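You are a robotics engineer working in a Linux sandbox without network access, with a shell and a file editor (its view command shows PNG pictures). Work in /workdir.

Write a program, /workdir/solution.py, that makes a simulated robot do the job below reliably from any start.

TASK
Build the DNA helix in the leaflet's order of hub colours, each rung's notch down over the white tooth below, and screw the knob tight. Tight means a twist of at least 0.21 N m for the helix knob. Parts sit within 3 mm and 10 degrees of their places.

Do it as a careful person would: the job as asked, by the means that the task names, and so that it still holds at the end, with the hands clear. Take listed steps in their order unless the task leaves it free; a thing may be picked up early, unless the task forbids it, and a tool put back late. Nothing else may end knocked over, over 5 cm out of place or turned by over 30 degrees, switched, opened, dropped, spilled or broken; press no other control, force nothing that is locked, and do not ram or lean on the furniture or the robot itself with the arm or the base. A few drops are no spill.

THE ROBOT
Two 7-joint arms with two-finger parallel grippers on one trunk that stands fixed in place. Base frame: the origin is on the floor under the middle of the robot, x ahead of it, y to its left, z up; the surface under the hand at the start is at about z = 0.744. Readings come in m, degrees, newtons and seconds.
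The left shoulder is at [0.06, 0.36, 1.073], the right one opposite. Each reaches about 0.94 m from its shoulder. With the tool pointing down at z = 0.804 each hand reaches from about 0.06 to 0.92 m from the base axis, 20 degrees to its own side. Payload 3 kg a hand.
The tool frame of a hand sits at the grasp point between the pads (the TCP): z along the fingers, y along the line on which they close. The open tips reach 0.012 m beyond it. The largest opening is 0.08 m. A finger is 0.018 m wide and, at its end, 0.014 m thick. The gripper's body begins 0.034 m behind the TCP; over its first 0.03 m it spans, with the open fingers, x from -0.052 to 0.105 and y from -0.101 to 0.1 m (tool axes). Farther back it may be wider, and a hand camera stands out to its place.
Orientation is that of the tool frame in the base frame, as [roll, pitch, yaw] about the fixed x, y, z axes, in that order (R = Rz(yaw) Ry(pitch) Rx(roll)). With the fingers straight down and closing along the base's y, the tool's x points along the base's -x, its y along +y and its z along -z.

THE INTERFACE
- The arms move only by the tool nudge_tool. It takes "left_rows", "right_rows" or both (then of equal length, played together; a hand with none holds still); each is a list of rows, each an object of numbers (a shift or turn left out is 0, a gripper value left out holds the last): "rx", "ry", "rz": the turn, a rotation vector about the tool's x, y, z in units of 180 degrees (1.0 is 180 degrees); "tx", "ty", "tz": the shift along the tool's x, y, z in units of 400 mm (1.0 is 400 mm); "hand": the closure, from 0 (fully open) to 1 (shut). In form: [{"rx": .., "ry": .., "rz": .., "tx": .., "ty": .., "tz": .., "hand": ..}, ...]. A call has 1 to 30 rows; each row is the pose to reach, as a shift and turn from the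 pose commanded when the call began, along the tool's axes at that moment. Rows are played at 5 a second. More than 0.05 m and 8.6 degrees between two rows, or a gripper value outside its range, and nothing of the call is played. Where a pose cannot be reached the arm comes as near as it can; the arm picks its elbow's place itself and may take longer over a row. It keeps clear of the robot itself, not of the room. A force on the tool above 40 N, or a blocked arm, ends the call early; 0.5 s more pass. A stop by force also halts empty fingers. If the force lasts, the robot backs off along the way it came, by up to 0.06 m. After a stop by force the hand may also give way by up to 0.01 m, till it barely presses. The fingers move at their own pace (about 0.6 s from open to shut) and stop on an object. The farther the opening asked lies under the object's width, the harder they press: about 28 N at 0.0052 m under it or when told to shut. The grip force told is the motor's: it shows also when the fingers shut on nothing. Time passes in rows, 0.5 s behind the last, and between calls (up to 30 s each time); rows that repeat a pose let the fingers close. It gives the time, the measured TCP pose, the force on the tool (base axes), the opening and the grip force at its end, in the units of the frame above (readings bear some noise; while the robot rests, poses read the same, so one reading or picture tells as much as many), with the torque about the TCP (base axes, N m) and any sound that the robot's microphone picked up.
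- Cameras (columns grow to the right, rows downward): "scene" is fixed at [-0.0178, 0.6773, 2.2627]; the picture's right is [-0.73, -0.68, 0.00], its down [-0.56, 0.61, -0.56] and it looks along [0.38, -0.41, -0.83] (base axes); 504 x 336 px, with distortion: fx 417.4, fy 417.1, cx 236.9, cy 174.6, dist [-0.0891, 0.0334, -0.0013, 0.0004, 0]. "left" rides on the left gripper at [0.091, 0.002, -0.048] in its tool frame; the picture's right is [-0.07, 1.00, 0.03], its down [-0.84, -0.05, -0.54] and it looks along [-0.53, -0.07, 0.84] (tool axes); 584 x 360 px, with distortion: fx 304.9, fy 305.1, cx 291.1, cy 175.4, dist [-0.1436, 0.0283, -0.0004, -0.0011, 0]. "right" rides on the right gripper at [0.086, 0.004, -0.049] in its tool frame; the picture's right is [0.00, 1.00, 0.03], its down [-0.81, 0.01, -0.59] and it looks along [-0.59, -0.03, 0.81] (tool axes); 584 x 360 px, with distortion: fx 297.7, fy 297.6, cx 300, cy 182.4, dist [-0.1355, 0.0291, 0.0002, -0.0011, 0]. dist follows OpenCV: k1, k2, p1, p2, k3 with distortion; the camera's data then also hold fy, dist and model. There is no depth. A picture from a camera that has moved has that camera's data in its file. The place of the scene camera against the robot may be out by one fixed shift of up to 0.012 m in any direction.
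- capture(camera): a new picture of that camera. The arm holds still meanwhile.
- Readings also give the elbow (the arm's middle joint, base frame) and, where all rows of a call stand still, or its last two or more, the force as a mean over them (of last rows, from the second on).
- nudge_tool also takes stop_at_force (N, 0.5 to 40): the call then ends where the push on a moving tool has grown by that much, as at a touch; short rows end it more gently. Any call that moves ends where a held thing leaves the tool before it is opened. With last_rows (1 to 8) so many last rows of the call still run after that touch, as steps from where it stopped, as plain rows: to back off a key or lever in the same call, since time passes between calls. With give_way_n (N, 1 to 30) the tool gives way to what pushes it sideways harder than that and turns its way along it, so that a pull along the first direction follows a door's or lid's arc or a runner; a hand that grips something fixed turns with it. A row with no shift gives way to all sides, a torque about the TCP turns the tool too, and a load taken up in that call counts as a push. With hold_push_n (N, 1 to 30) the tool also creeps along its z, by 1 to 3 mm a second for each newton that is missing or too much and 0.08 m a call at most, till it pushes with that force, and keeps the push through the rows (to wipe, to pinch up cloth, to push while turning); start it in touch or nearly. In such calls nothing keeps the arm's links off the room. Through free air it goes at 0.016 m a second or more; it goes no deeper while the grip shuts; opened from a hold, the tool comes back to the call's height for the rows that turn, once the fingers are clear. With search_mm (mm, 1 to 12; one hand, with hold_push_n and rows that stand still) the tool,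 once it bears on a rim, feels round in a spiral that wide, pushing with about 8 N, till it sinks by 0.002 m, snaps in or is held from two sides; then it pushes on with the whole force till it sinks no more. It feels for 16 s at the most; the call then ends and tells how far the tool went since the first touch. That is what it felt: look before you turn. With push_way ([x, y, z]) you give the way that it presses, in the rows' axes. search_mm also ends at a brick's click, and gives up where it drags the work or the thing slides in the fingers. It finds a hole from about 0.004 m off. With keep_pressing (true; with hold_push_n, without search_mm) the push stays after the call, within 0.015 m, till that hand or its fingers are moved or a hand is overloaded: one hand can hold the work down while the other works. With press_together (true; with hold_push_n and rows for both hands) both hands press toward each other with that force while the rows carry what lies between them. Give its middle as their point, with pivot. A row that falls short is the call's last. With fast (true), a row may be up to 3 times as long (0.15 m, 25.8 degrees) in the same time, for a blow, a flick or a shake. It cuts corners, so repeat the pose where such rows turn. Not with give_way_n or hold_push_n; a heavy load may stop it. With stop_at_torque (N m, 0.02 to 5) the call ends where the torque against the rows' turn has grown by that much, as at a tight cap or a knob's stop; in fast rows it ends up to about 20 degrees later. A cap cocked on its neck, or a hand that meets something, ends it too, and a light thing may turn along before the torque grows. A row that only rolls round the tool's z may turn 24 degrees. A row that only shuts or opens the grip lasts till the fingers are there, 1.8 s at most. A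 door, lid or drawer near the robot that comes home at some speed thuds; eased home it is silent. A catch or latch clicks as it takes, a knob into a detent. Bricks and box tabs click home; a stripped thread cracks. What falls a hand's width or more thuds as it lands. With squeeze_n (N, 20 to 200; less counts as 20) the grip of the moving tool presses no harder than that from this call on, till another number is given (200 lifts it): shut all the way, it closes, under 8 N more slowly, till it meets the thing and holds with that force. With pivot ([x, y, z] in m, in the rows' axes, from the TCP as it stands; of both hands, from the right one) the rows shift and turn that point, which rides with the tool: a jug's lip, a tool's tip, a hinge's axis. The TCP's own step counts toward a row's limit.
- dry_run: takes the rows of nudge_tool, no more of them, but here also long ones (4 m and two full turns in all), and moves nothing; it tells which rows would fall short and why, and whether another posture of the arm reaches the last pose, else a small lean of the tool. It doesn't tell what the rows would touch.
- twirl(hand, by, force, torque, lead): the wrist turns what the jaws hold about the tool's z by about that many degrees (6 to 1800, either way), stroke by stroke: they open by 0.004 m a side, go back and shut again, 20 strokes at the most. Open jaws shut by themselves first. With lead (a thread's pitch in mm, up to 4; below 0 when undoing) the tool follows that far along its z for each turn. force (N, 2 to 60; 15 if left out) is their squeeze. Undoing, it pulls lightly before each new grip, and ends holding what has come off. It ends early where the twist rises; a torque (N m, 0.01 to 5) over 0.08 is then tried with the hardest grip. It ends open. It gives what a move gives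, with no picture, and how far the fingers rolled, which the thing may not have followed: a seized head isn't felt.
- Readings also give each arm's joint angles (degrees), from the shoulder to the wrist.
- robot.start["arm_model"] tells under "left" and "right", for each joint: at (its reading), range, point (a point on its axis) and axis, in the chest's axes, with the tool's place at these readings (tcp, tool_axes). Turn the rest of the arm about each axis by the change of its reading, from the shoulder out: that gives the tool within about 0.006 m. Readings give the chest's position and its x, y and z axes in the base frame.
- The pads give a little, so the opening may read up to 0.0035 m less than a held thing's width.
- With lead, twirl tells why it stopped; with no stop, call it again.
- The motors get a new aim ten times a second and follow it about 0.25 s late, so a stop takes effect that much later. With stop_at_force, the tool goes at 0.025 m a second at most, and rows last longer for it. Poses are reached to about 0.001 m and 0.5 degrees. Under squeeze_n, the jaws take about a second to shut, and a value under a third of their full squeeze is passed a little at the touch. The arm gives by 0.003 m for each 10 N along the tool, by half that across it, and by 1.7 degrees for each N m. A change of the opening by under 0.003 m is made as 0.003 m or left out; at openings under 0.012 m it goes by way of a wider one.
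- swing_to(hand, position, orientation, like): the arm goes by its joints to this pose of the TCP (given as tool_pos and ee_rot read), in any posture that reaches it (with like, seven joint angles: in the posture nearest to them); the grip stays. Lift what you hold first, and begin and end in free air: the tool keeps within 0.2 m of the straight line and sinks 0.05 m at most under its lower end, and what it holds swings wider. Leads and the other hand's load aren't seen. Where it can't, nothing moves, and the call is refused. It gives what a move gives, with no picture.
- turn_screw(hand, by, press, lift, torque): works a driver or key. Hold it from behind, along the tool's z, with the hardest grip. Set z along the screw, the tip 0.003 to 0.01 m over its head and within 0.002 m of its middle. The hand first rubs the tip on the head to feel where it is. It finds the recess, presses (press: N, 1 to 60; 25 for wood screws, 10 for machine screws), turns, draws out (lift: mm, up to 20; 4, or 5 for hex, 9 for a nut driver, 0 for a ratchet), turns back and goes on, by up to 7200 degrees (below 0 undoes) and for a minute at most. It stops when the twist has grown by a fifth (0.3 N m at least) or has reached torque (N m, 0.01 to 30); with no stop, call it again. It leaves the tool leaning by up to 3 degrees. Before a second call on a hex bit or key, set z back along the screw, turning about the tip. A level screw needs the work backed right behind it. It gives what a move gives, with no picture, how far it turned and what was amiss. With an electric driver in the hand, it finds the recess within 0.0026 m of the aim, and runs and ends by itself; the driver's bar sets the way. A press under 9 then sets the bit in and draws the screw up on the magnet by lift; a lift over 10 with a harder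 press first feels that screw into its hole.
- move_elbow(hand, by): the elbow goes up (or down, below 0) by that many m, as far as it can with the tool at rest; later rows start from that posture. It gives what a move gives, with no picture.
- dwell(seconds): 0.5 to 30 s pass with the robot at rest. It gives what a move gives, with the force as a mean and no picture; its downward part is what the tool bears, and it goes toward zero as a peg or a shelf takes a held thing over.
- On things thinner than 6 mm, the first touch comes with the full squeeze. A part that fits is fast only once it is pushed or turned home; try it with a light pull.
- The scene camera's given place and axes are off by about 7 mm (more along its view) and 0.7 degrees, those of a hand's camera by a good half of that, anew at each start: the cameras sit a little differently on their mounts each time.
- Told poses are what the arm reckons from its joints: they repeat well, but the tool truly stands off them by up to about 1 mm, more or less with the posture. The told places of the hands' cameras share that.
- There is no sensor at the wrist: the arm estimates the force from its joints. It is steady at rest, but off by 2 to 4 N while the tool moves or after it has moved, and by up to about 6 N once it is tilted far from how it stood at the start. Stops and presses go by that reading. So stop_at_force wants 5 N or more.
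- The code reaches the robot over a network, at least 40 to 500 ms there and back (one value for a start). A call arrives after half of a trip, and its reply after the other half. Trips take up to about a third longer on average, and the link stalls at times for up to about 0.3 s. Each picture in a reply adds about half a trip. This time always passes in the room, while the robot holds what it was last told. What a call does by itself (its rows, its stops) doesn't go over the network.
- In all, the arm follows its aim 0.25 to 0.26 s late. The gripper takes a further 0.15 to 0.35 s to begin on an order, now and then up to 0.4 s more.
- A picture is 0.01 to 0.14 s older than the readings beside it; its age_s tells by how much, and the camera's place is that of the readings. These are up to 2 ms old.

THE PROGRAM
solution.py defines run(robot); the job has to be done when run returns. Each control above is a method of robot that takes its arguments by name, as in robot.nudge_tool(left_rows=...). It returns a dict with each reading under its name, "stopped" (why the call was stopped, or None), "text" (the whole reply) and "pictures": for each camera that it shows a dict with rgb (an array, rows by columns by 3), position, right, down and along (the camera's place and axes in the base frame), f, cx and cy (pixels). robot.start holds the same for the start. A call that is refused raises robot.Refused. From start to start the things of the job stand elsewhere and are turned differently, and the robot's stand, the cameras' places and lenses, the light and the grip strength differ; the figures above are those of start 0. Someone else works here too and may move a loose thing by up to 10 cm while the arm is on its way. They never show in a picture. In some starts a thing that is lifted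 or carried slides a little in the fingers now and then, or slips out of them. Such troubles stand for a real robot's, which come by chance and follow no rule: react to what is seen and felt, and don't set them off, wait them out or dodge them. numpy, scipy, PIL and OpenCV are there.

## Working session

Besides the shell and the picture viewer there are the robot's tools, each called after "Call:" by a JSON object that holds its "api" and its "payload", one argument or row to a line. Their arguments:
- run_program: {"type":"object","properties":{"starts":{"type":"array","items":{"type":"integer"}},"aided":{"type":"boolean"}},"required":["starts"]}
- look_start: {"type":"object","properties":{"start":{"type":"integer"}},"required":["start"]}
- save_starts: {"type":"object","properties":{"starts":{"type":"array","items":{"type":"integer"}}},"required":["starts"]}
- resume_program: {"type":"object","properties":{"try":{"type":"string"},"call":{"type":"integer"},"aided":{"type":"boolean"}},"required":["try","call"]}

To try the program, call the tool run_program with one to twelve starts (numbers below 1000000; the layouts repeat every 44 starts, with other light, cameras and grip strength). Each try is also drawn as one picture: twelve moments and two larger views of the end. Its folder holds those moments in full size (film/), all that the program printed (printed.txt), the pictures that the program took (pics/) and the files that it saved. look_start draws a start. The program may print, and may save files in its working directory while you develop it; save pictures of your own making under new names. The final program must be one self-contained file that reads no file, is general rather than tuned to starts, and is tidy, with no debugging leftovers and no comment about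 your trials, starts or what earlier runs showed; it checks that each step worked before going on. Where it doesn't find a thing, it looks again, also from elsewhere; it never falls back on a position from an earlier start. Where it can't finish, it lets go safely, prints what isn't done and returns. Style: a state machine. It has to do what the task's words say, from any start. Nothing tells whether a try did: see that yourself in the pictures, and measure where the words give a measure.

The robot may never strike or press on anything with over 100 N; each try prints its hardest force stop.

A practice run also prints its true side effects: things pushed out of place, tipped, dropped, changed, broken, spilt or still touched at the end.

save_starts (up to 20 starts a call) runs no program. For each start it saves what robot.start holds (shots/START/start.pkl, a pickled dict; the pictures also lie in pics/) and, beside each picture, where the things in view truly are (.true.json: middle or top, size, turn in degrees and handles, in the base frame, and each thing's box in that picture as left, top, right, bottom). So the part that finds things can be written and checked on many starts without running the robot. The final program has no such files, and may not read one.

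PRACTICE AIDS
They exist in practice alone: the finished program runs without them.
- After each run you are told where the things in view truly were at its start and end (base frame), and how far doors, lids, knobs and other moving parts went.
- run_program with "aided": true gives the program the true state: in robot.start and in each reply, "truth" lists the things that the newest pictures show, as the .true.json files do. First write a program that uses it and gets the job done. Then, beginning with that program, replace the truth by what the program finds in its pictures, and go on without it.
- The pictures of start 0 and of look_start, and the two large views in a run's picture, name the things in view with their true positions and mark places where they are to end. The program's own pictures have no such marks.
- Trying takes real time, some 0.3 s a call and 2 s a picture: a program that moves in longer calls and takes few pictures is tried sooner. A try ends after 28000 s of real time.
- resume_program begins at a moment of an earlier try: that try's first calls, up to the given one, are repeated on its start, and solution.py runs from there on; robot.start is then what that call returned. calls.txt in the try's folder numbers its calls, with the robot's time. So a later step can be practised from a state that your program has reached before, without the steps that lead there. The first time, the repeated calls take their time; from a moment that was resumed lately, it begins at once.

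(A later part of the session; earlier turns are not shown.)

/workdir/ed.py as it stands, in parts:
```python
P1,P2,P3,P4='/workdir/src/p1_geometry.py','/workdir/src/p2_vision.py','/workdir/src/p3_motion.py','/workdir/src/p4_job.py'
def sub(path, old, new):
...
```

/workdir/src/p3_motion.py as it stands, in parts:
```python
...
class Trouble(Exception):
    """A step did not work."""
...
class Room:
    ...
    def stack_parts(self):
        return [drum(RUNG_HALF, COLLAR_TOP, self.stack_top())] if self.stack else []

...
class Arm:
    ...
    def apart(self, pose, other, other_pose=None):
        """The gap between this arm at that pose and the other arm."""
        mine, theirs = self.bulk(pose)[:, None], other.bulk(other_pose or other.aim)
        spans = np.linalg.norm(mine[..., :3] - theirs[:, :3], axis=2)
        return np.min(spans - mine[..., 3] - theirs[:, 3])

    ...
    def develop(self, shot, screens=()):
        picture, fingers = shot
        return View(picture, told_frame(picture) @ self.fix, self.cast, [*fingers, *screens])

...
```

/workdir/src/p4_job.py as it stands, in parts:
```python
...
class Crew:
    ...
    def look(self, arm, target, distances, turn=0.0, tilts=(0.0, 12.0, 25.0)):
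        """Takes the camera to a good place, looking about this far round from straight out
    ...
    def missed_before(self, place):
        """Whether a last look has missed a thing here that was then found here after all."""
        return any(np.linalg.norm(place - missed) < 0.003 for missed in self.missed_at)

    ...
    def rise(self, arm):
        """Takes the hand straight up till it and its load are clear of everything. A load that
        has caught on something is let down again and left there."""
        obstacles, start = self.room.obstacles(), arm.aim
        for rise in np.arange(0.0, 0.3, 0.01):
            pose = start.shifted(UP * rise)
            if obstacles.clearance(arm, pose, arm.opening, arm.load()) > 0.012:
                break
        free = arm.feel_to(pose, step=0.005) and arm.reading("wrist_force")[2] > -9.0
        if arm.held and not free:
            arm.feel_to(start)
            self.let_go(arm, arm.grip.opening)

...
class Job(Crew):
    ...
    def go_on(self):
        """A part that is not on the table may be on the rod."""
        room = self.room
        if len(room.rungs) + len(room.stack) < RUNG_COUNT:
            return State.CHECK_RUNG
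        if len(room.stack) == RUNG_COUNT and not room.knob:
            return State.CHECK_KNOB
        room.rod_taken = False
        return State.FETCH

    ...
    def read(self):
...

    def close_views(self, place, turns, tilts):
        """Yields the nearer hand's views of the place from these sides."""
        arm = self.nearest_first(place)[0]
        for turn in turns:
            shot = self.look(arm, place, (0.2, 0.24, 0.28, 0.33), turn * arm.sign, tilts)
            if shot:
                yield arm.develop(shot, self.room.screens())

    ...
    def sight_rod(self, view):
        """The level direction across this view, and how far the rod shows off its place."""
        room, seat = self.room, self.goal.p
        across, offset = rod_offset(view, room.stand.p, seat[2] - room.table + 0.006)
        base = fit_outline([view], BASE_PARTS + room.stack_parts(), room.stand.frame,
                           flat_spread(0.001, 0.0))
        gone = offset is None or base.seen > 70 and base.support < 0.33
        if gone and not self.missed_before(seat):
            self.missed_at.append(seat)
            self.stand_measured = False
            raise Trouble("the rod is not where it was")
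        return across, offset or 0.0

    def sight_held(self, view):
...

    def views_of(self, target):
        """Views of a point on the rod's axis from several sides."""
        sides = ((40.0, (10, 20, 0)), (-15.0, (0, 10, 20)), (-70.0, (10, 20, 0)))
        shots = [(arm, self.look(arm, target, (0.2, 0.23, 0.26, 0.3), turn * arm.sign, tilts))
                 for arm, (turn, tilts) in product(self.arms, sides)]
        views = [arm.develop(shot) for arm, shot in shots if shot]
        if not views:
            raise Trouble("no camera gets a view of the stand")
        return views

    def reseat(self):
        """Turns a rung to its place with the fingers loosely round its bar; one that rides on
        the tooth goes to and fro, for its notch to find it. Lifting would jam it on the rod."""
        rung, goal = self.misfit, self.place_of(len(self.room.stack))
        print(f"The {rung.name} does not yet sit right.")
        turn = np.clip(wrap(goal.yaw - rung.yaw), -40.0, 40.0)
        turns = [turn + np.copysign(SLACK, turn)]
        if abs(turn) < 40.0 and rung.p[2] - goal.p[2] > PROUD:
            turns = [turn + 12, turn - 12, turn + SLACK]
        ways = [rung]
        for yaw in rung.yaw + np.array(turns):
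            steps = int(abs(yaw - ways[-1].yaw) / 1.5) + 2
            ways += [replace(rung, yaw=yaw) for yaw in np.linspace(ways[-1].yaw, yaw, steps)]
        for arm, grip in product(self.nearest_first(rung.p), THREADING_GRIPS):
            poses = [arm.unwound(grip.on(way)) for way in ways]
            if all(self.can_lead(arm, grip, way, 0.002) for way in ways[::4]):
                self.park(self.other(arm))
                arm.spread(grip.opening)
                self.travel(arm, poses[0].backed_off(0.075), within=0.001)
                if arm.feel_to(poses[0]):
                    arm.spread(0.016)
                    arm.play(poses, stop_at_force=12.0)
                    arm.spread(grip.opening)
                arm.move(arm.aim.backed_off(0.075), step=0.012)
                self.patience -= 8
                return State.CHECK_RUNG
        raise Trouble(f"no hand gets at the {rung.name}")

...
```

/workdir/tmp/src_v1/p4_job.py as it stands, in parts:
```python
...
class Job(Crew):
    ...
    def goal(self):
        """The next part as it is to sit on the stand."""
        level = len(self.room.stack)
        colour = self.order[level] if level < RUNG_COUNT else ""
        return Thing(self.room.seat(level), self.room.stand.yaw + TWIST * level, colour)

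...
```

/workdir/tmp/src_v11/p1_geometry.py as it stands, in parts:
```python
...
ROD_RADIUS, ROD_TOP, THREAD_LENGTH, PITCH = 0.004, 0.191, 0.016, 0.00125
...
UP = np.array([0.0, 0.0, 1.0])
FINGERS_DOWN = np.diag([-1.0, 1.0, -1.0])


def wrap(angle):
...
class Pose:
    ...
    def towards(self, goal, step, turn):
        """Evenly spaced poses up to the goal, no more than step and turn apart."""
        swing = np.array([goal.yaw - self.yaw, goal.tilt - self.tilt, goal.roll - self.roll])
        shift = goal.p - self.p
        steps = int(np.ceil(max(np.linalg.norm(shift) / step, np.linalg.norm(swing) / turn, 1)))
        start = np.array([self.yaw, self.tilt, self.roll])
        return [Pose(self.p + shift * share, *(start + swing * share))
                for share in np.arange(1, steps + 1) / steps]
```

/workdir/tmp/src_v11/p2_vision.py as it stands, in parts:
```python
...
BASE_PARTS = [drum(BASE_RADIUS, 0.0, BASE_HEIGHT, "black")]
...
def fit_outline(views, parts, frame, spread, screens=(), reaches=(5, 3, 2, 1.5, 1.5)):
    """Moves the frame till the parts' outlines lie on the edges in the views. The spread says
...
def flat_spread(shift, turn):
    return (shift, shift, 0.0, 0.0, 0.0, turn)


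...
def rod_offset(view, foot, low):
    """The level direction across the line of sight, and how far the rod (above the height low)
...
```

View /workdir/tmp/w4.png

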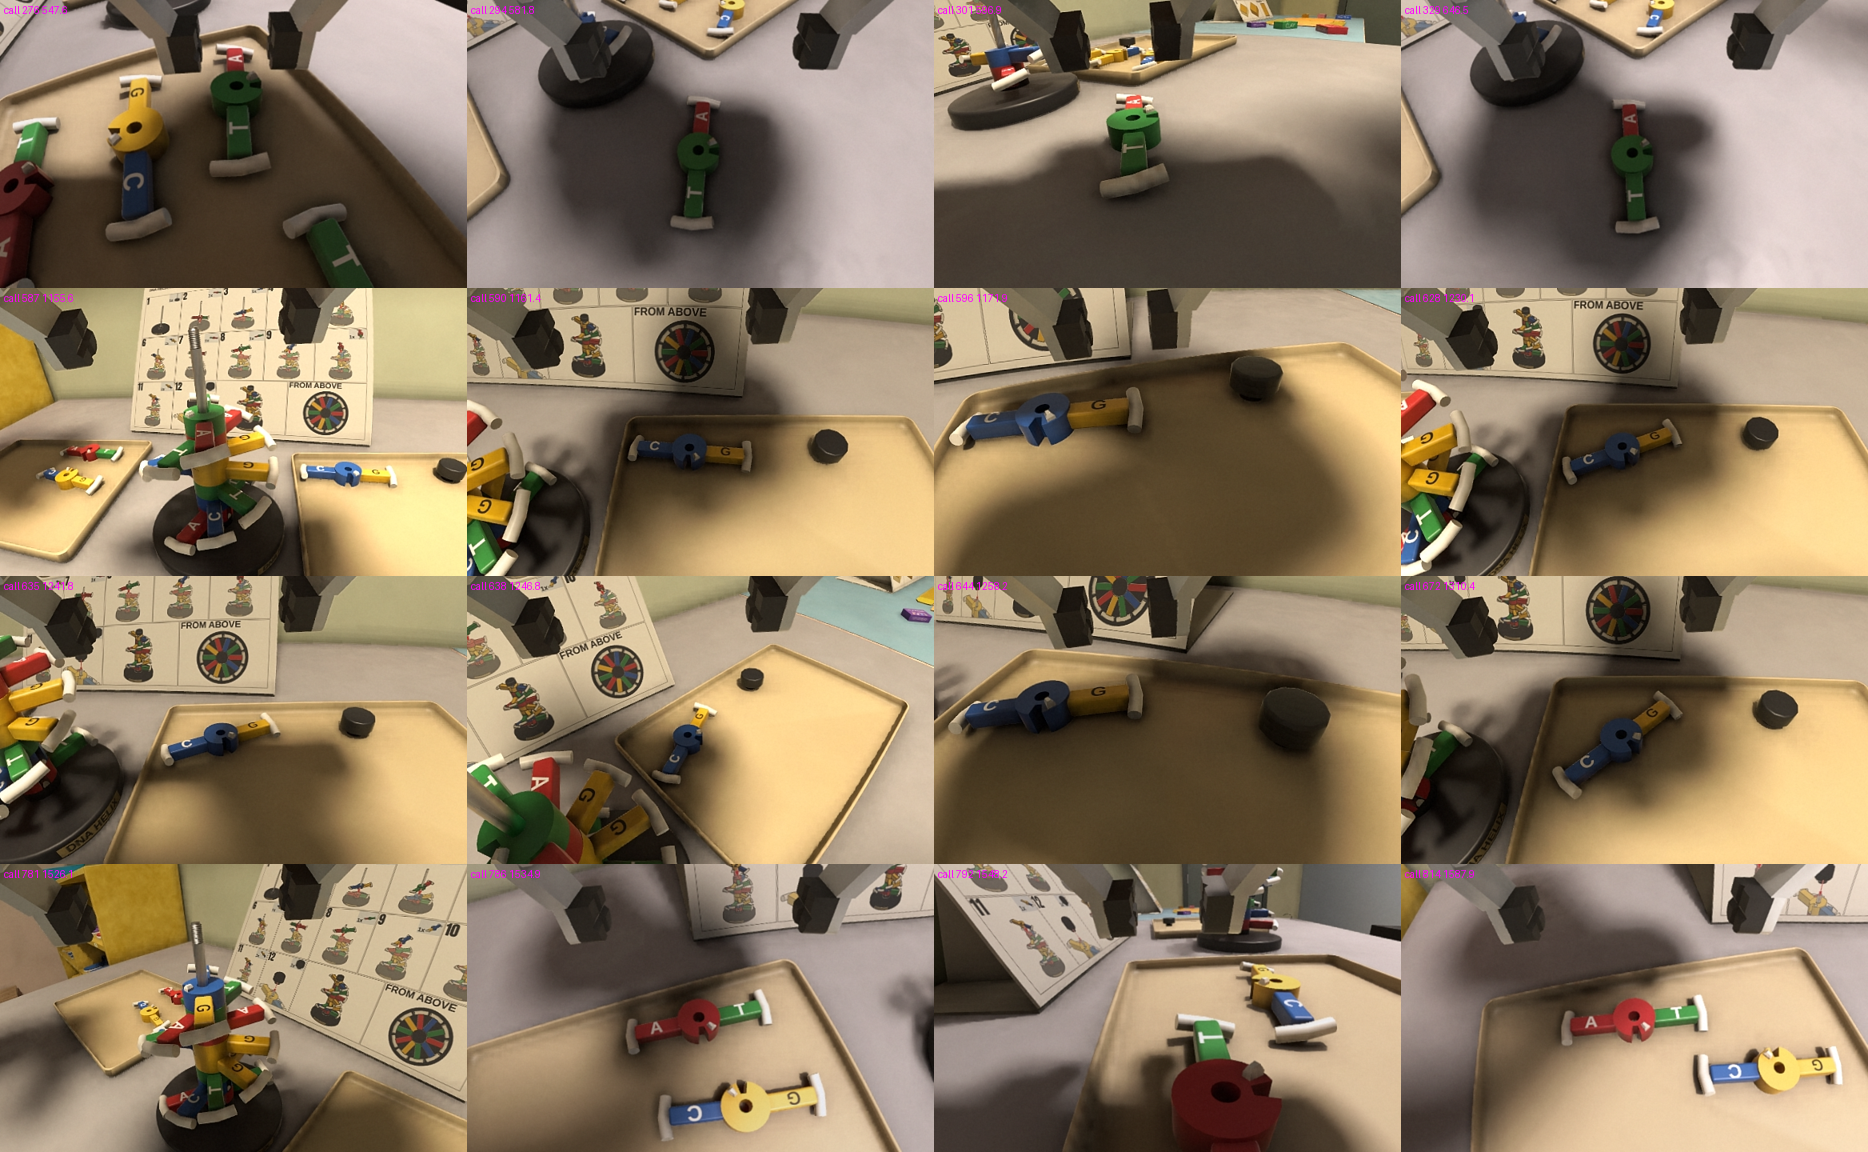

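```bash
cd /workdir; python3 - <<'E'
def sub(p,old,new):
    s=open(p).read(); assert s.count(old)==1,(p,old); open(p,'w').write(s.replace(old,new))
g,j='src/p1_geometry.py','src/p4_job.py'
sub(g,'''FINGERS_DOWN = np.diag([-1.0, 1.0, -1.0])
''','''FINGERS_DOWN = np.diag([-1.0, 1.0, -1.0])
MOST_SINK = 0.015
''')
sub(g,'''        """Evenly spaced poses up to the goal, no more than step and turn apart."""
''','''        """Evenly spaced poses up to the goal, no more than step and turn apart. They sink
        slowly, as something may have been moved under the hand."""
''')
sub(g,'''        steps = int(np.ceil(max(np.linalg.norm(shift) / step, np.linalg.norm(swing) / turn, 1)))
''','''        steps = int(np.ceil(max(np.linalg.norm(shift) / step, np.linalg.norm(swing) / turn,
                                -shift[2] / MOST_SINK, 1)))
''')
sub(j,'''        """Takes the hand straight up till it and its load are clear of everything. A load that
        has caught on something is let down again and left there."""
        obstacles, start = self.room.obstacles(), arm.aim
        for rise in np.arange(0.0, 0.3, 0.01):
''','''        """Takes the hand straight up till it and its load are clear of everything; an empty one
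        goes higher than the rod, wherever that may stand now. A load that has caught on
        something is let down again and left there."""
        obstacles, start = self.room.obstacles(), arm.aim
        least = 0.0 if arm.held else max(self.room.table + ROD_TOP + 0.035 - start.p[2], 0.0)
        for rise in np.arange(least, 0.3, 0.01):
''')
sub(j,'''        room, seat = self.room, self.goal.p
        across, offset = rod_offset(view, room.stand.p, seat[2] - room.table + 0.006)
        base = fit_outline([view], BASE_PARTS + room.stack_parts(), room.stand.frame,
                           flat_spread(0.001, 0.0))
        gone = offset is None or base.seen > 70 and base.support < 0.33
        if gone and not self.missed_before(seat):
            self.missed_at.append(seat)
            self.stand_measured = False
            raise Trouble("the rod is not where it was")
        return across, offset or 0.0
''','''        room = self.room
        across, offset = rod_offset(view, room.stand.p, self.goal.p[2] - room.table + 0.006)
        self.check_stand(view, rod_shows=offset is not None)
        return across, offset or 0.0
''')
sub(j,'''    def close_views(self, place, turns, tilts):
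''','''    def check_stand(self, view, rod_shows=True):
        """Makes sure that this view has the stand where it was, before a hand moves on near it."""
        room, seat = self.room, self.room.seat(len(self.room.stack))
        base = fit_outline([view], BASE_PARTS + room.stack_parts(), room.stand.frame,
                           flat_spread(0.002, 0.0))
        gone = not rod_shows or base.seen > 70 and base.support < 0.32
        if gone and not self.missed_before(seat):
            self.missed_at.append(seat)
            self.stand_measured = False
            raise Trouble("the stand is not where it was")

    def views_of(self, target):
        """Views of a point on the rod's axis from several sides."""
        sides, views = ((40.0, (10, 20, 0)), (-15.0, (0, 10, 20)), (-70.0, (10, 20, 0))), []
        for arm, (turn, tilts) in product(self.arms, sides):
            shot = self.look(arm, target, (0.2, 0.23, 0.26, 0.3), turn * arm.sign, tilts)
            if shot:
                views.append(arm.develop(shot))
                self.check_stand(views[-1])
        if not views:
            raise Trouble("no camera gets a view of the stand")
        return views

    def close_views(self, place, turns, tilts):
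''')
s=open(j).read()
a=s.rindex('    def views_of(self, target):'); b=s.index('    def reseat(self):')
open(j,'w').write(s[:a]+s[b:])
E
diff -r tmp/src_v11 src | grep -c '^[<>]'; grep -n "def views_of" src/p4_job.py; ./mk.sh dev; cat summ.py | head -40
```

```text
69
555:    def views_of(self, target):
2553 solution.py
import json,glob,sys
for s in range(44):
    things={}
    fs=glob.glob(f'shots/{s}/pics/*.true.json')
    if not fs: continue
    for f in fs:
        for t in json.load(open(f))['things']:
            things[(t['name'],tuple(t['centre']))]=t
    r=[t for t in things.values() if t['name']=='helix rung']
    o=[t for t in things.values() if t['name']!='helix rung']
    print(s,len(r),'rx %.2f..%.2f ry %.2f..%.2f'%(min(t['centre'][0] for t in r),max(t['centre'][0] for t in r),min(t['centre'][1] for t in r),max(t['centre'][1] for t in r)), set((tuple(t['size']),t['tilt']) for t in r))
    print('    ',' | '.join('%s %s %s %s'%(t['name'].replace('helix ','').replace(' rung',''),t['centre'],t['yaw'],t['size'] if 'tray' not in t['name'] else '') for t in sorted(o,key=lambda t:t['name'])))
```

Call:
{"api": "run_program", "payload": {
  "starts": [144,38,12,34,41,5283,8,14,24,42,6,22],
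  "aided": true
}}

```text
start 144: the program ran to its end; ended at 1944 s after 1007 calls; force stops 0; side effects: none; picture: runs/050_start144/film.png
truly, at the start (base frame, m): helix stand middle [0.736, -0.063, 0.829], turned -90.0 degrees; helix rung middle [0.84, -0.234, 0.747], turned -51.0 degrees; helix rung middle [0.712, 0.096, 0.747], turned -96.0 degrees; helix rung middle [0.619, 0.247, 0.747], turned 78.0 degrees; helix rung middle [0.775, 0.149, 0.747], turned 81.0 degrees; helix rung middle [0.766, -0.245, 0.747], turned 103.0 degrees; helix rung middle [0.72, 0.266, 0.747], turned 133.0 degrees; helix rung middle [0.74, -0.393, 0.747], turned 64.0 degrees; helix rung middle [0.824, -0.366, 0.747], turned 102.0 degrees; helix rung middle [0.707, -0.263, 0.747], turned 113.0 degrees; helix rung middle [0.633, 0.088, 0.747], turned -92.0 degrees; helix knob middle [0.901, -0.437, 0.748], turned -47.0 degrees; right rung tray middle [0.789, -0.322, 0.742], turned -78.0 degrees; left rung tray middle [0.696, 0.18, 0.742], turned -79.0 degrees
truly, at the end (base frame, m): helix stand middle [0.735, -0.059, 0.829], turned -96.0 degrees; helix rung middle [0.735, -0.058, 0.844], turned 85.0 degrees; helix rung middle [0.735, -0.058, 0.784], turned -59.0 degrees; helix rung middle [0.734, -0.059, 0.859], turned 121.0 degrees; helix rung middle [0.734, -0.059, 0.814], turned 14.0 degrees; helix rung middle [0.735, -0.059, 0.829], turned 49.0 degrees; helix rung middle [0.734, -0.059, 0.889], turned -167.0 degrees; helix rung middle [0.734, -0.058, 0.799], turned -23.0 degrees; helix rung middle [0.735, -0.058, 0.874], turned 157.0 degrees; helix rung middle [0.735, -0.058, 0.769], turned -95.0 degrees; helix rung middle [0.734,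 -0.059, 0.904], turned -131.0 degrees; helix knob middle [0.735, -0.059, 0.92], turned 77.0 degrees
[88] The leaflet's order: red, blue, green, yellow, yellow, red, green, blue, red, yellow
[769] ALIGN: the right arm was stopped: stopped in row 5 (right hand): the held thing left the tool; the commanded pose is now the measured one
[1007] The helix is built, and the knob took a twist of 0.34 N m.
calls 1007 clock 1943.7

start 38: the program ran to its end; ended at 1940 s after 1006 calls; force stops 0; side effects: none; picture: runs/050_start38/film.png
truly, at the start (base frame, m): helix stand middle [0.726, 0.007, 0.84], turned -48.0 degrees; helix rung middle [0.757, -0.21, 0.758], turned 80.0 degrees; helix rung middle [0.647, 0.322, 0.758], turned 121.0 degrees; helix rung middle [0.705, -0.343, 0.758], turned -91.0 degrees; helix rung middle [0.823, -0.181, 0.758], turned 107.0 degrees; helix rung middle [0.741, 0.182, 0.758], turned 119.0 degrees; helix rung middle [0.792, -0.353, 0.758], turned -90.0 degrees; helix rung middle [0.716, 0.327, 0.758], turned 97.0 degrees; helix rung middle [0.812, 0.202, 0.758], turned 95.0 degrees; helix rung middle [0.684, 0.165, 0.758], turned 114.0 degrees; helix rung middle [0.692, -0.207, 0.758], turned -92.0 degrees; helix knob middle [0.847, -0.281, 0.759], turned -93.0 degrees; right rung tray middle [0.782, -0.263, 0.753], turned -85.0 degrees; left rung tray middle [0.733, 0.254, 0.753], turned -77.0 degrees
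truly, at the end (base frame, m): helix stand middle [0.726, 0.007, 0.84], turned -48.0 degrees; helix rung middle [0.725, 0.007, 0.855], turned 132.0 degrees; helix rung middle [0.726, 0.007, 0.795], turned -12.0 degrees; helix rung middle [0.725, 0.007, 0.87], turned 169.0 degrees; helix rung middle [0.725, 0.007, 0.84], turned 97.0 degrees; helix rung middle [0.725, 0.007, 0.825], turned 60.0 degrees; helix rung middle [0.726, 0.007, 0.9], turned -119.0 degrees; helix rung middle [0.726, 0.007, 0.81], turned 25.0 degrees; helix rung middle [0.725, 0.007, 0.885], turned -156.0 degrees; helix rung middle [0.726, 0.007, 0.78], turned -48.0 degrees; helix rung middle [0.726, 0.007, 0.915], turned -84.0 degrees; helix knob middle [0.726, 0.007, 0.931], turned -167.0 degrees
[88] The leaflet's order: red, blue, green, yellow, yellow, red, green, blue, red, yellow
[245] FETCH: the blue rung did not come into the hand
[480] FETCH: the left arm was stopped: stopped in row 5 (left hand): the held thing left the tool; the commanded pose is now the measured one
[1006] The helix is built, and the knob took a twist of 0.31 N m.
calls 1006 clock 1939.4

start 12: the program ran to its end; ended at 2298 s after 1014 calls; force stops 0; side effects: none; picture: runs/050_start12/film.png
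truly, at the start (base frame, m): helix stand middle [0.736, -0.063, 0.829], turned -90.0 degrees; helix rung middle [0.84, -0.234, 0.747], turned -51.0 degrees; helix rung middle [0.712, 0.096, 0.747], turned -96.0 degrees; helix rung middle [0.619, 0.247, 0.747], turned 78.0 degrees; helix rung middle [0.775, 0.149, 0.747], turned 81.0 degrees; helix rung middle [0.766, -0.245, 0.747], turned 103.0 degrees; helix rung middle [0.72, 0.266, 0.747], turned 133.0 degrees; helix rung middle [0.74, -0.393, 0.747], turned 64.0 degrees; helix rung middle [0.824, -0.366, 0.747], turned 102.0 degrees; helix rung middle [0.707, -0.263, 0.747], turned 113.0 degrees; helix rung middle [0.633, 0.088, 0.747], turned -92.0 degrees; helix knob middle [0.901, -0.437, 0.748], turned -47.0 degrees; right rung tray middle [0.789, -0.322, 0.742], turned -78.0 degrees; left rung tray middle [0.696, 0.18, 0.742], turned -79.0 degrees
truly, at the end (base frame, m): helix stand middle [0.735, -0.062, 0.829], turned -91.0 degrees; helix rung middle [0.736, -0.062, 0.844], turned 88.0 degrees; helix rung middle [0.736, -0.062, 0.784], turned -56.0 degrees; helix rung middle [0.736, -0.062, 0.859], turned 124.0 degrees; helix rung middle [0.736, -0.062, 0.814], turned 17.0 degrees; helix rung middle [0.736, -0.062, 0.829], turned 53.0 degrees; helix rung middle [0.736, -0.062, 0.889], turned -164.0 degrees; helix rung middle [0.736, -0.062, 0.799], turned -20.0 degrees; helix rung middle [0.736, -0.062, 0.874], turned 160.0 degrees; helix rung middle [0.735, -0.062, 0.769], turned -92.0 degrees; helix rung middle [0.735, -0.062, 0.904], turned -128.0 degrees; helix knob middle [0.735, -0.062, 0.92], turned -57.0 degrees
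[88] The leaflet's order: red, blue, green, yellow, yellow, red, green, blue, red, yellow
[556] FETCH: the blue rung did not come into the hand
[742] FETCH: the left arm was stopped: stopped in row 9 (left hand): the held thing left the tool; the commanded pose is now the measured one
[1014] The helix is built, and the knob took a twist of 0.30 N m.
calls 1014 clock 2297.5

start 34: the program ran to its end; ended at 2355 s after 1556 calls; force stops 0; side effects: none; picture: runs/050_start34/film.png
truly, at the start (base frame, m): helix stand middle [0.59, -0.068, 0.829], turned -165.0 degrees; helix rung middle [0.739, 0.226, 0.747], turned 160.0 degrees; helix rung middle [0.641, 0.26, 0.747], turned 58.0 degrees; helix rung middle [0.58, -0.261, 0.747], turned 85.0 degrees; helix rung middle [0.619, -0.401, 0.747], turned 107.0 degrees; helix rung middle [0.71, 0.056, 0.747], turned -114.0 degrees; helix rung middle [0.648, -0.254, 0.747], turned 77.0 degrees; helix rung middle [0.555, -0.398, 0.747], turned -91.0 degrees; helix rung middle [0.639, 0.106, 0.747], turned -126.0 degrees; helix rung middle [0.716, -0.269, 0.747], turned 89.0 degrees; helix rung middle [0.591, 0.131, 0.747], turned 55.0 degrees; helix knob middle [0.73, -0.457, 0.748], turned -176.0 degrees; left rung tray middle [0.678, 0.166, 0.742], turned -115.0 degrees; right rung tray middle [0.639, -0.334, 0.742], turned -91.0 degrees; helix leaflet middle [0.901, -0.104, 0.866], turned -98.0 degrees
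truly, at the end (base frame, m): helix stand middle [0.59, -0.068, 0.829], turned -165.0 degrees; helix rung middle [0.59, -0.068, 0.844], turned 14.0 degrees; helix rung middle [0.59, -0.068, 0.874], turned 87.0 degrees; helix rung middle [0.59, -0.068, 0.799], turned -94.0 degrees; helix rung middle [0.59, -0.069, 0.814], turned -57.0 degrees; helix rung middle [0.59, -0.069, 0.829], turned -21.0 degrees; helix rung middle [0.59, -0.069, 0.769], turned -166.0 degrees; helix rung middle [0.59, -0.069, 0.859], turned 51.0 degrees; helix rung middle [0.59, -0.068, 0.784], turned -129.0 degrees; helix rung middle [0.59, -0.068, 0.889], turned 123.0 degrees; helix rung middle [0.59, -0.068, 0.904], turned 159.0 degrees; helix knob middle [0.318, -0.414, 0.744], turned 166.0 degrees; right rung tray middle [0.639, -0.334, 0.742], turned -91.0 degrees
[88] The leaflet's order: red, blue, green, yellow, yellow, red, green, blue, red, yellow
[665] THREAD: the red rung has slid in the fingers
[841] ALIGN: the left arm was stopped: stopped in row 8 (left hand): the held thing left the tool; the commanded pose is now the measured one
[871] FETCH: the knob is not where it was
[893] FETCH: the knob is not where it was
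[923] FETCH: the knob is not where it was
[948] FETCH: the knob is not where it was
[977] FETCH: the knob is not where it was
[1027] FETCH: the knob is not where it was
[1081] FETCH: the knob is not where it was
[1135] FETCH: the knob is not where it was
[1185] FETCH: the knob is not where it was
[1241] FETCH: no knob is to be seen
[1291] FETCH: the knob is not where it was
[1341] FETCH: the knob is not where it was
[1392] FETCH: the knob is not where it was
[1442] FETCH: the knob is not where it was
[1497] FETCH: the knob is not where it was
[1553] FETCH: no knob is to be seen
[1556] Not done: 0 rungs are still to be set, and the knob is not tight.
calls 1556 clock 2355.4

start 41: the program ran to its end; ended at 1750 s after 1036 calls; force stops 0; side effects: none; picture: runs/050_start41/film.png
truly, at the start (base frame, m): helix stand middle [0.685, -0.051, 0.845], turned -94.0 degrees; helix rung middle [0.699, -0.226, 0.763], turned 86.0 degrees; helix rung middle [0.693, 0.301, 0.763], turned 62.0 degrees; helix rung middle [0.691, 0.142, 0.763], turned 110.0 degrees; helix rung middle [0.665, -0.385, 0.763], turned -77.0 degrees; helix rung middle [0.759, 0.151, 0.763], turned -68.0 degrees; helix rung middle [0.634, 0.141, 0.763], turned 108.0 degrees; helix rung middle [0.641, -0.248, 0.763], turned 80.0 degrees; helix rung middle [0.6, 0.277, 0.763], turned 98.0 degrees; helix rung middle [0.768, -0.238, 0.763], turned 105.0 degrees; helix rung middle [0.724, -0.381, 0.763], turned -85.0 degrees; helix knob middle [0.809, -0.421, 0.764], turned -19.0 degrees; left rung tray middle [0.672, 0.215, 0.758], turned -76.0 degrees; right rung tray middle [0.716, -0.294, 0.758], turned -84.0 degrees
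truly, at the end (base frame, m): helix stand middle [0.684, -0.051, 0.845], turned -94.0 degrees; helix rung middle [0.684, -0.051, 0.905], turned -167.0 degrees; helix rung middle [0.684, -0.051, 0.89], turned 158.0 degrees; helix rung middle [0.684, -0.051, 0.875], turned 121.0 degrees; helix rung middle [0.684, -0.051, 0.845], turned 49.0 degrees; helix rung middle [0.684, -0.051, 0.92], turned -130.0 degrees; helix rung middle [0.684, -0.051, 0.785], turned -95.0 degrees; helix rung middle [0.684, -0.051, 0.815], turned -22.0 degrees; helix rung middle [0.684, -0.051, 0.8], turned -59.0 degrees; helix rung middle [0.684, -0.051, 0.86], turned 87.0 degrees; helix rung middle [0.684, -0.05, 0.83], turned 14.0 degrees; helix knob middle [0.684, -0.051, 0.936], turned -100.0 degrees
[88] The leaflet's order: red, blue, green, yellow, yellow, red, green, blue, red, yellow
[227] FETCH: the blue rung did not come into the hand
[1036] The helix is built, and the knob took a twist of 0.29 N m.
calls 1036 clock 1749.8

start 5283: the program ran to its end; ended at 2735 s after 1281 calls; force stops 2, the hardest at 40 N; side effects: none; picture: runs/050_start5283/film.png
truly, at the start (base frame, m): helix stand middle [0.746, 0.053, 0.838], turned -11.0 degrees; helix rung middle [0.772, 0.43, 0.756], turned -120.0 degrees; helix rung middle [0.772, -0.268, 0.756], turned -63.0 degrees; helix rung middle [0.667, 0.402, 0.756], turned 98.0 degrees; helix rung middle [0.729, -0.121, 0.756], turned 129.0 degrees; helix rung middle [0.801, -0.114, 0.756], turned -76.0 degrees; helix rung middle [0.819, 0.309, 0.756], turned -82.0 degrees; helix rung middle [0.691, 0.263, 0.756], turned -100.0 degrees; helix rung middle [0.86, -0.072, 0.756], turned -84.0 degrees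; helix rung middle [0.831, -0.245, 0.756], turned -68.0 degrees; helix rung middle [0.752, 0.285, 0.756], turned 92.0 degrees; helix knob middle [0.889, -0.2, 0.757], turned -85.0 degrees; right rung tray middle [0.811, -0.174, 0.75], turned -78.0 degrees; left rung tray middle [0.733, 0.348, 0.75], turned -78.0 degrees
truly, at the end (base frame, m): helix stand middle [0.746, 0.053, 0.838], turned -11.0 degrees; helix rung middle [0.746, 0.053, 0.853], turned 170.0 degrees; helix rung middle [0.746, 0.053, 0.793], turned 26.0 degrees; helix rung middle [0.746, 0.053, 0.868], turned -154.0 degrees; helix rung middle [0.746, 0.053, 0.823], turned 98.0 degrees; helix rung middle [0.746, 0.053, 0.913], turned -47.0 degrees; helix rung middle [0.746, 0.052, 0.898], turned -82.0 degrees; helix rung middle [0.746, 0.053, 0.808], turned 62.0 degrees; helix rung middle [0.746, 0.052, 0.883], turned -118.0 degrees; helix rung middle [0.746, 0.053, 0.778], turned -10.0 degrees; helix rung middle [0.746, 0.053, 0.838], turned 134.0 degrees; helix knob middle [0.746, 0.053, 0.929], turned -137.0 degrees
[87] The leaflet's order: red, blue, green, yellow, yellow, red, green, blue, red, yellow
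[384] FETCH: the right arm was stopped: stopped in row 5 (right hand): the held thing left the tool; the commanded pose is now the measured one
[424] FETCH: the yellow rung did not come into the hand
[661] FETCH: the blue rung did not come into the hand
[708] FETCH: the blue rung did not come into the hand
[751] FETCH: the blue rung did not come into the hand
[795] FETCH: the blue rung did not come into the hand
[834] FETCH: the blue rung could not be gripped where it lay
[872] FETCH: the blue rung could not be gripped where it lay
[1281] The helix is built, and the knob took a twist of 0.40 N m.
calls 1281 clock 2734.3

start 8: the program ran to its end; ended at 1713 s after 1013 calls; force stops 0; side effects: none; picture: runs/050_start8/film.png
truly, at the start (base frame, m): helix stand middle [0.655, -0.095, 0.833], turned 154.0 degrees; helix rung middle [0.571, -0.421, 0.751], turned -92.0 degrees; helix rung middle [0.65, 0.11, 0.751], turned -106.0 degrees; helix rung middle [0.718, 0.088, 0.751], turned 85.0 degrees; helix rung middle [0.583, 0.258, 0.751], turned -96.0 degrees; helix rung middle [0.58, 0.118, 0.751], turned -114.0 degrees; helix rung middle [0.586, -0.265, 0.751], turned -79.0 degrees; helix rung middle [0.646, -0.278, 0.751], turned 109.0 degrees; helix rung middle [0.677, -0.412, 0.751], turned -27.0 degrees; helix rung middle [0.666, 0.27, 0.751], turned 71.0 degrees; helix rung middle [0.727, -0.288, 0.751], turned 96.0 degrees; helix knob middle [0.798, -0.298, 0.748], turned 59.0 degrees; right rung tray middle [0.656, -0.344, 0.746], turned -92.0 degrees; left rung tray middle [0.651, 0.179, 0.746], turned -100.0 degrees; helix leaflet middle [0.927, -0.007, 0.87], turned -86.0 degrees
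truly, at the end (base frame, m): helix stand middle [0.655, -0.091, 0.833], turned 150.0 degrees; helix rung middle [0.655, -0.092, 0.893], turned 78.0 degrees; helix rung middle [0.655, -0.091, 0.788], turned -173.0 degrees; helix rung middle [0.656, -0.091, 0.863], turned 6.0 degrees; helix rung middle [0.656, -0.091, 0.833], turned -66.0 degrees; helix rung middle [0.655, -0.091, 0.818], turned -101.0 degrees; helix rung middle [0.656, -0.091, 0.848], turned -30.0 degrees; helix rung middle [0.655, -0.091, 0.803], turned -138.0 degrees; helix rung middle [0.656, -0.092, 0.878], turned 42.0 degrees; helix rung middle [0.655, -0.091, 0.773], turned 151.0 degrees; helix rung middle [0.656, -0.091, 0.908], turned 114.0 degrees; helix knob middle [0.655, -0.091, 0.924], turned -77.0 degrees; right rung tray middle [0.656, -0.344, 0.746], turned -92.0 degrees
[88] The leaflet's order: red, blue, green, yellow, yellow, red, green, blue, red, yellow
[260] FETCH: the green rung did not come into the hand
[818] ALIGN: the knob has slid in the fingers
[1013] The helix is built, and the knob took a twist of 0.31 N m.
calls 1013 clock 1713.3

start 14: the program ran to its end; ended at 1769 s after 995 calls; force stops 0; side effects: none; picture: runs/050_start14/film.png
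truly, at the start (base frame, m): helix stand middle [0.64, -0.014, 0.833], turned -106.0 degrees; helix rung middle [0.687, 0.297, 0.751], turned 141.0 degrees; helix rung middle [0.686, 0.191, 0.751], turned 109.0 degrees; helix rung middle [0.589, 0.301, 0.751], turned -87.0 degrees; helix rung middle [0.681, -0.366, 0.751], turned 93.0 degrees; helix rung middle [0.723, -0.169, 0.751], turned -62.0 degrees; helix rung middle [0.778, 0.188, 0.751], turned -89.0 degrees; helix rung middle [0.621, 0.173, 0.751], turned -68.0 degrees; helix rung middle [0.679, -0.193, 0.751], turned 118.0 degrees; helix rung middle [0.748, -0.34, 0.751], turned -74.0 degrees; helix rung middle [0.601, -0.233, 0.751], turned 103.0 degrees; helix knob middle [0.786, -0.301, 0.752], turned -131.0 degrees; left rung tray middle [0.682, 0.256, 0.746], turned -77.0 degrees; right rung tray middle [0.707, -0.274, 0.746], turned -69.0 degrees; helix leaflet middle [0.952, -0.009, 0.871], turned -92.0 degrees
truly, at the end (base frame, m): helix stand middle [0.64, -0.013, 0.833], turned -107.0 degrees; helix rung middle [0.64, -0.013, 0.848], turned 72.0 degrees; helix rung middle [0.64, -0.014, 0.878], turned 144.0 degrees; helix rung middle [0.64, -0.013, 0.863], turned 109.0 degrees; helix rung middle [0.64, -0.013, 0.818], turned 1.0 degrees; helix rung middle [0.641, -0.013, 0.908], turned -144.0 degrees; helix rung middle [0.64, -0.013, 0.893], turned 180.0 degrees; helix rung middle [0.64, -0.014, 0.803], turned -36.0 degrees; helix rung middle [0.641, -0.013, 0.788], turned -72.0 degrees; helix rung middle [0.64, -0.014, 0.773], turned -108.0 degrees; helix rung middle [0.64, -0.014, 0.833], turned 36.0 degrees; helix knob middle [0.64, -0.013, 0.924], turned -106.0 degrees
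[88] The leaflet's order: red, blue, green, yellow, yellow, red, green, blue, red, yellow
[130] FETCH: the red rung did not come into the hand
[574] FETCH: the left arm was stopped: stopped in row 5 (left hand): the held thing left the tool; the commanded pose is now the measured one
[995] The helix is built, and the knob took a twist of 0.34 N m.
calls 995 clock 1769.4

start 24: the program ran to its end; ended at 1827 s after 975 calls; force stops 0; side effects: none; picture: runs/050_start24/film.png
truly, at the start (base frame, m): helix stand middle [0.689, -0.273, 0.835], turned -48.0 degrees; helix rung middle [0.786, -0.068, 0.753], turned -85.0 degrees; helix rung middle [0.599, -0.434, 0.753], turned -92.0 degrees; helix rung middle [0.677, -0.447, 0.753], turned -91.0 degrees; helix rung middle [0.642, -0.577, 0.753], turned -99.0 degrees; helix rung middle [0.72, -0.054, 0.753], turned -103.0 degrees; helix rung middle [0.849, -0.085, 0.753], turned -94.0 degrees; helix rung middle [0.57, -0.578, 0.753], turned 74.0 degrees; helix rung middle [0.897, 0.091, 0.753], turned 156.0 degrees; helix rung middle [0.772, 0.072, 0.753], turned 74.0 degrees; helix rung middle [0.745, -0.485, 0.753], turned -103.0 degrees; helix knob middle [0.796, -0.584, 0.75], turned 114.0 degrees; right rung tray middle [0.664, -0.521, 0.748], turned -100.0 degrees
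truly, at the end (base frame, m): helix stand middle [0.689, -0.271, 0.835], turned -52.0 degrees; helix rung middle [0.689, -0.27, 0.775], turned -51.0 degrees; helix rung middle [0.689, -0.271, 0.79], turned -15.0 degrees; helix rung middle [0.689, -0.27, 0.805], turned 21.0 degrees; helix rung middle [0.689, -0.27, 0.82], turned 57.0 degrees; helix rung middle [0.689, -0.27, 0.91], turned -87.0 degrees; helix rung middle [0.689, -0.271, 0.895], turned -123.0 degrees; helix rung middle [0.689, -0.27, 0.865], turned 164.0 degrees; helix rung middle [0.69, -0.27, 0.88], turned -160.0 degrees; helix rung middle [0.689, -0.27, 0.85], turned 129.0 degrees; helix rung middle [0.689, -0.27, 0.835], turned 92.0 degrees; helix knob middle [0.689, -0.271, 0.926], turned 98.0 degrees; right rung tray middle [0.664, -0.521, 0.748], turned -100.0 degrees
[82] The leaflet's order: red, blue, green, yellow, yellow, red, green, blue, red, yellow
[549] FETCH: the blue rung did not come into the hand
[585] FETCH: the blue rung could not be gripped where it lay
[975] The helix is built, and the knob took a twist of 0.34 N m.
calls 975 clock 1826.9

start 42: the program ran to its end; ended at 1732 s after 937 calls; force stops 0; side effects: none; picture: runs/050_start42/film.png
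truly, at the start (base frame, m): helix stand middle [0.741, -0.053, 0.835], turned -71.0 degrees; helix rung middle [0.831, -0.192, 0.753], turned 112.0 degrees; helix rung middle [0.781, 0.16, 0.753], turned 87.0 degrees; helix rung middle [0.742, 0.322, 0.753], turned 91.0 degrees; helix rung middle [0.713, -0.395, 0.753], turned -97.0 degrees; helix rung middle [0.812, 0.297, 0.753], turned 109.0 degrees; helix rung middle [0.627, 0.333, 0.749], turned -95.0 degrees; helix rung middle [0.755, -0.215, 0.753], turned -86.0 degrees; helix rung middle [0.68, -0.254, 0.753], turned -83.0 degrees; helix rung middle [0.78, -0.357, 0.753], turned -109.0 degrees; helix rung middle [0.715, 0.154, 0.753], turned 67.0 degrees; helix knob middle [0.911, -0.262, 0.75], turned -8.0 degrees; left rung tray middle [0.79, 0.217, 0.748], turned -102.0 degrees; right rung tray middle [0.768, -0.296, 0.748], turned -81.0 degrees
truly, at the end (base frame, m): helix stand middle [0.741, -0.051, 0.835], turned -72.0 degrees; helix rung middle [0.741, -0.051, 0.895], turned -144.0 degrees; helix rung middle [0.741, -0.052, 0.88], turned -179.0 degrees; helix rung middle [0.741, -0.052, 0.865], turned 144.0 degrees; helix rung middle [0.741, -0.051, 0.835], turned 73.0 degrees; helix rung middle [0.741, -0.051, 0.91], turned -108.0 degrees; helix rung middle [0.741, -0.051, 0.775], turned -71.0 degrees; helix rung middle [0.741, -0.051, 0.805], turned 1.0 degrees; helix rung middle [0.741, -0.051, 0.79], turned -35.0 degrees; helix rung middle [0.741, -0.052, 0.85], turned 108.0 degrees; helix rung middle [0.741, -0.051, 0.82], turned 39.0 degrees; helix knob middle [0.741, -0.051, 0.926], turned -64.0 degrees
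[88] The leaflet's order: red, blue, green, yellow, yellow, red, green, blue, red, yellow
[937] The helix is built, and the knob took a twist of 0.37 N m.
calls 937 clock 1731.4

start 6: the program ran to its end; ended at 1790 s after 1048 calls; force stops 0; side effects: none; picture: runs/050_start6/film.png
truly, at the start (base frame, m): helix stand middle [0.77, -0.123, 0.839], turned 163.0 degrees; helix rung middle [0.852, 0.037, 0.757], turned -106.0 degrees; helix rung middle [0.755, 0.229, 0.757], turned -76.0 degrees; helix rung middle [0.843, 0.183, 0.757], turned 114.0 degrees; helix rung middle [0.796, -0.433, 0.757], turned 68.0 degrees; helix rung middle [0.863, -0.283, 0.757], turned -68.0 degrees; helix rung middle [0.772, 0.037, 0.757], turned 57.0 degrees; helix rung middle [0.704, 0.064, 0.757], turned -114.0 degrees; helix rung middle [0.724, -0.291, 0.757], turned -68.0 degrees; helix rung middle [0.701, -0.42, 0.757], turned -90.0 degrees; helix rung middle [0.784, -0.305, 0.757], turned 107.0 degrees; helix knob middle [0.868, -0.433, 0.758], turned -180.0 degrees; left rung tray middle [0.795, 0.127, 0.752], turned -106.0 degrees; right rung tray middle [0.787, -0.369, 0.752], turned -93.0 degrees
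truly, at the end (base frame, m): helix stand middle [0.77, -0.123, 0.839], turned 163.0 degrees; helix rung middle [0.771, -0.123, 0.899], turned 91.0 degrees; helix rung middle [0.771, -0.122, 0.884], turned 54.0 degrees; helix rung middle [0.77, -0.123, 0.869], turned 18.0 degrees; helix rung middle [0.771, -0.122, 0.839], turned -53.0 degrees; helix rung middle [0.771, -0.123, 0.914], turned 127.0 degrees; helix rung middle [0.77, -0.123, 0.779], turned 163.0 degrees; helix rung middle [0.771, -0.122, 0.809], turned -125.0 degrees; helix rung middle [0.771, -0.123, 0.794], turned -161.0 degrees; helix rung middle [0.771, -0.122, 0.854], turned -17.0 degrees; helix rung middle [0.77, -0.122, 0.824], turned -90.0 degrees; helix knob middle [0.77, -0.123, 0.93], turned 95.0 degrees
[89] The leaflet's order: red, blue, green, yellow, yellow, red, green, blue, red, yellow
[773] FETCH: the right arm was stopped: stopped in row 21 (right hand): the held thing left the tool; the commanded pose is now the measured one
[1048] The helix is built, and the knob took a twist of 0.35 N m.
calls 1048 clock 1790.1

start 22: the program ran to its end; ended at 611 s after 389 calls; force stops 0; side effects: helix rung3 is still touched; picture: runs/050_start22/film.png
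truly, at the start (base frame, m): helix stand middle [0.719, -0.105, 0.836], turned -88.0 degrees; helix rung middle [0.634, -0.434, 0.754], turned 70.0 degrees; helix rung middle [0.751, -0.325, 0.754], turned 94.0 degrees; helix rung middle [0.823, -0.326, 0.754], turned 76.0 degrees; helix rung middle [0.718, -0.466, 0.754], turned -115.0 degrees; helix rung middle [0.782, 0.192, 0.754], turned -160.0 degrees; helix rung middle [0.821, 0.055, 0.754], turned 77.0 degrees; helix rung middle [0.661, 0.055, 0.754], turned -98.0 degrees; helix rung middle [0.675, -0.297, 0.754], turned 67.0 degrees; helix rung middle [0.678, 0.221, 0.754], turned -119.0 degrees; helix rung middle [0.746, 0.081, 0.754], turned 76.0 degrees; helix knob middle [0.862, -0.514, 0.751], turned -60.0 degrees; right rung tray middle [0.732, -0.376, 0.749], turned -103.0 degrees; left rung tray middle [0.743, 0.136, 0.749], turned -90.0 degrees
truly, at the end (base frame, m): helix stand middle [0.719, -0.105, 0.836], turned -89.0 degrees; helix rung middle [0.72, -0.105, 0.791], turned -49.0 degrees; helix rung middle [0.719, -0.105, 0.806], turned -15.0 degrees; helix rung middle [0.718, -0.105, 0.955], turned 21.0 degrees; helix rung middle [0.782, 0.192, 0.754], turned -160.0 degrees; helix rung middle [0.821, 0.055, 0.754], turned 77.0 degrees; helix rung middle [0.661, 0.055, 0.754], turned -98.0 degrees; helix rung middle [0.675, -0.297, 0.754], turned 67.0 degrees; helix rung middle [0.72, -0.105, 0.776], turned -86.0 degrees; helix rung middle [0.746, 0.081, 0.754], turned 76.0 degrees; helix knob middle [0.862, -0.514, 0.751], turned -60.0 degrees; left rung tray middle [0.743, 0.136, 0.749], turned -90.0 degrees; right rung tray middle [0.732, -0.376, 0.749], turned -103.0 degrees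; helix leaflet middle [1.009, 0.012, 0.873], turned -93.0 degrees; right brick tray middle [0.976, -0.396, 1.459], turned -90.0 degrees
[88] The leaflet's order: red, blue, green, yellow, yellow, red, green, blue, red, yellow
[341] ALIGN: the yellow rung has slid in the fingers
[343] RECOVER: no free way for the right hand
[345] RECOVER: no free way for the right hand
[347] RECOVER: no free way for the right hand
[349] RECOVER: no free way for the right hand
[351] RECOVER: no free way for the right hand
[353] RECOVER: no free way for the right hand
[355] RECOVER: no free way for the right hand
[357] RECOVER: no free way for the right hand
[359] RECOVER: no free way for the right hand
[361] RECOVER: no free way for the right hand
[363] RECOVER: no free way for the right hand
[365] RECOVER: no free way for the right hand
[367] RECOVER: no free way for the right hand
[369] RECOVER: no free way for the right hand
[371] RECOVER: no free way for the right hand
[373] RECOVER: no free way for the right hand
[375] RECOVER: no free way for the right hand
[377] RECOVER: no free way for the right hand
[379] RECOVER: no free way for the right hand
[381] RECOVER: no free way for the right hand
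[383] RECOVER: no free way for the right hand
[385] RECOVER: no free way for the right hand
[387] RECOVER: no free way for the right hand
[389] The hands are not clear: no free way for the right hand
[389] Not done: 7 rungs are still to be set, and the knob is not tight.
calls 389 clock 610.5
```

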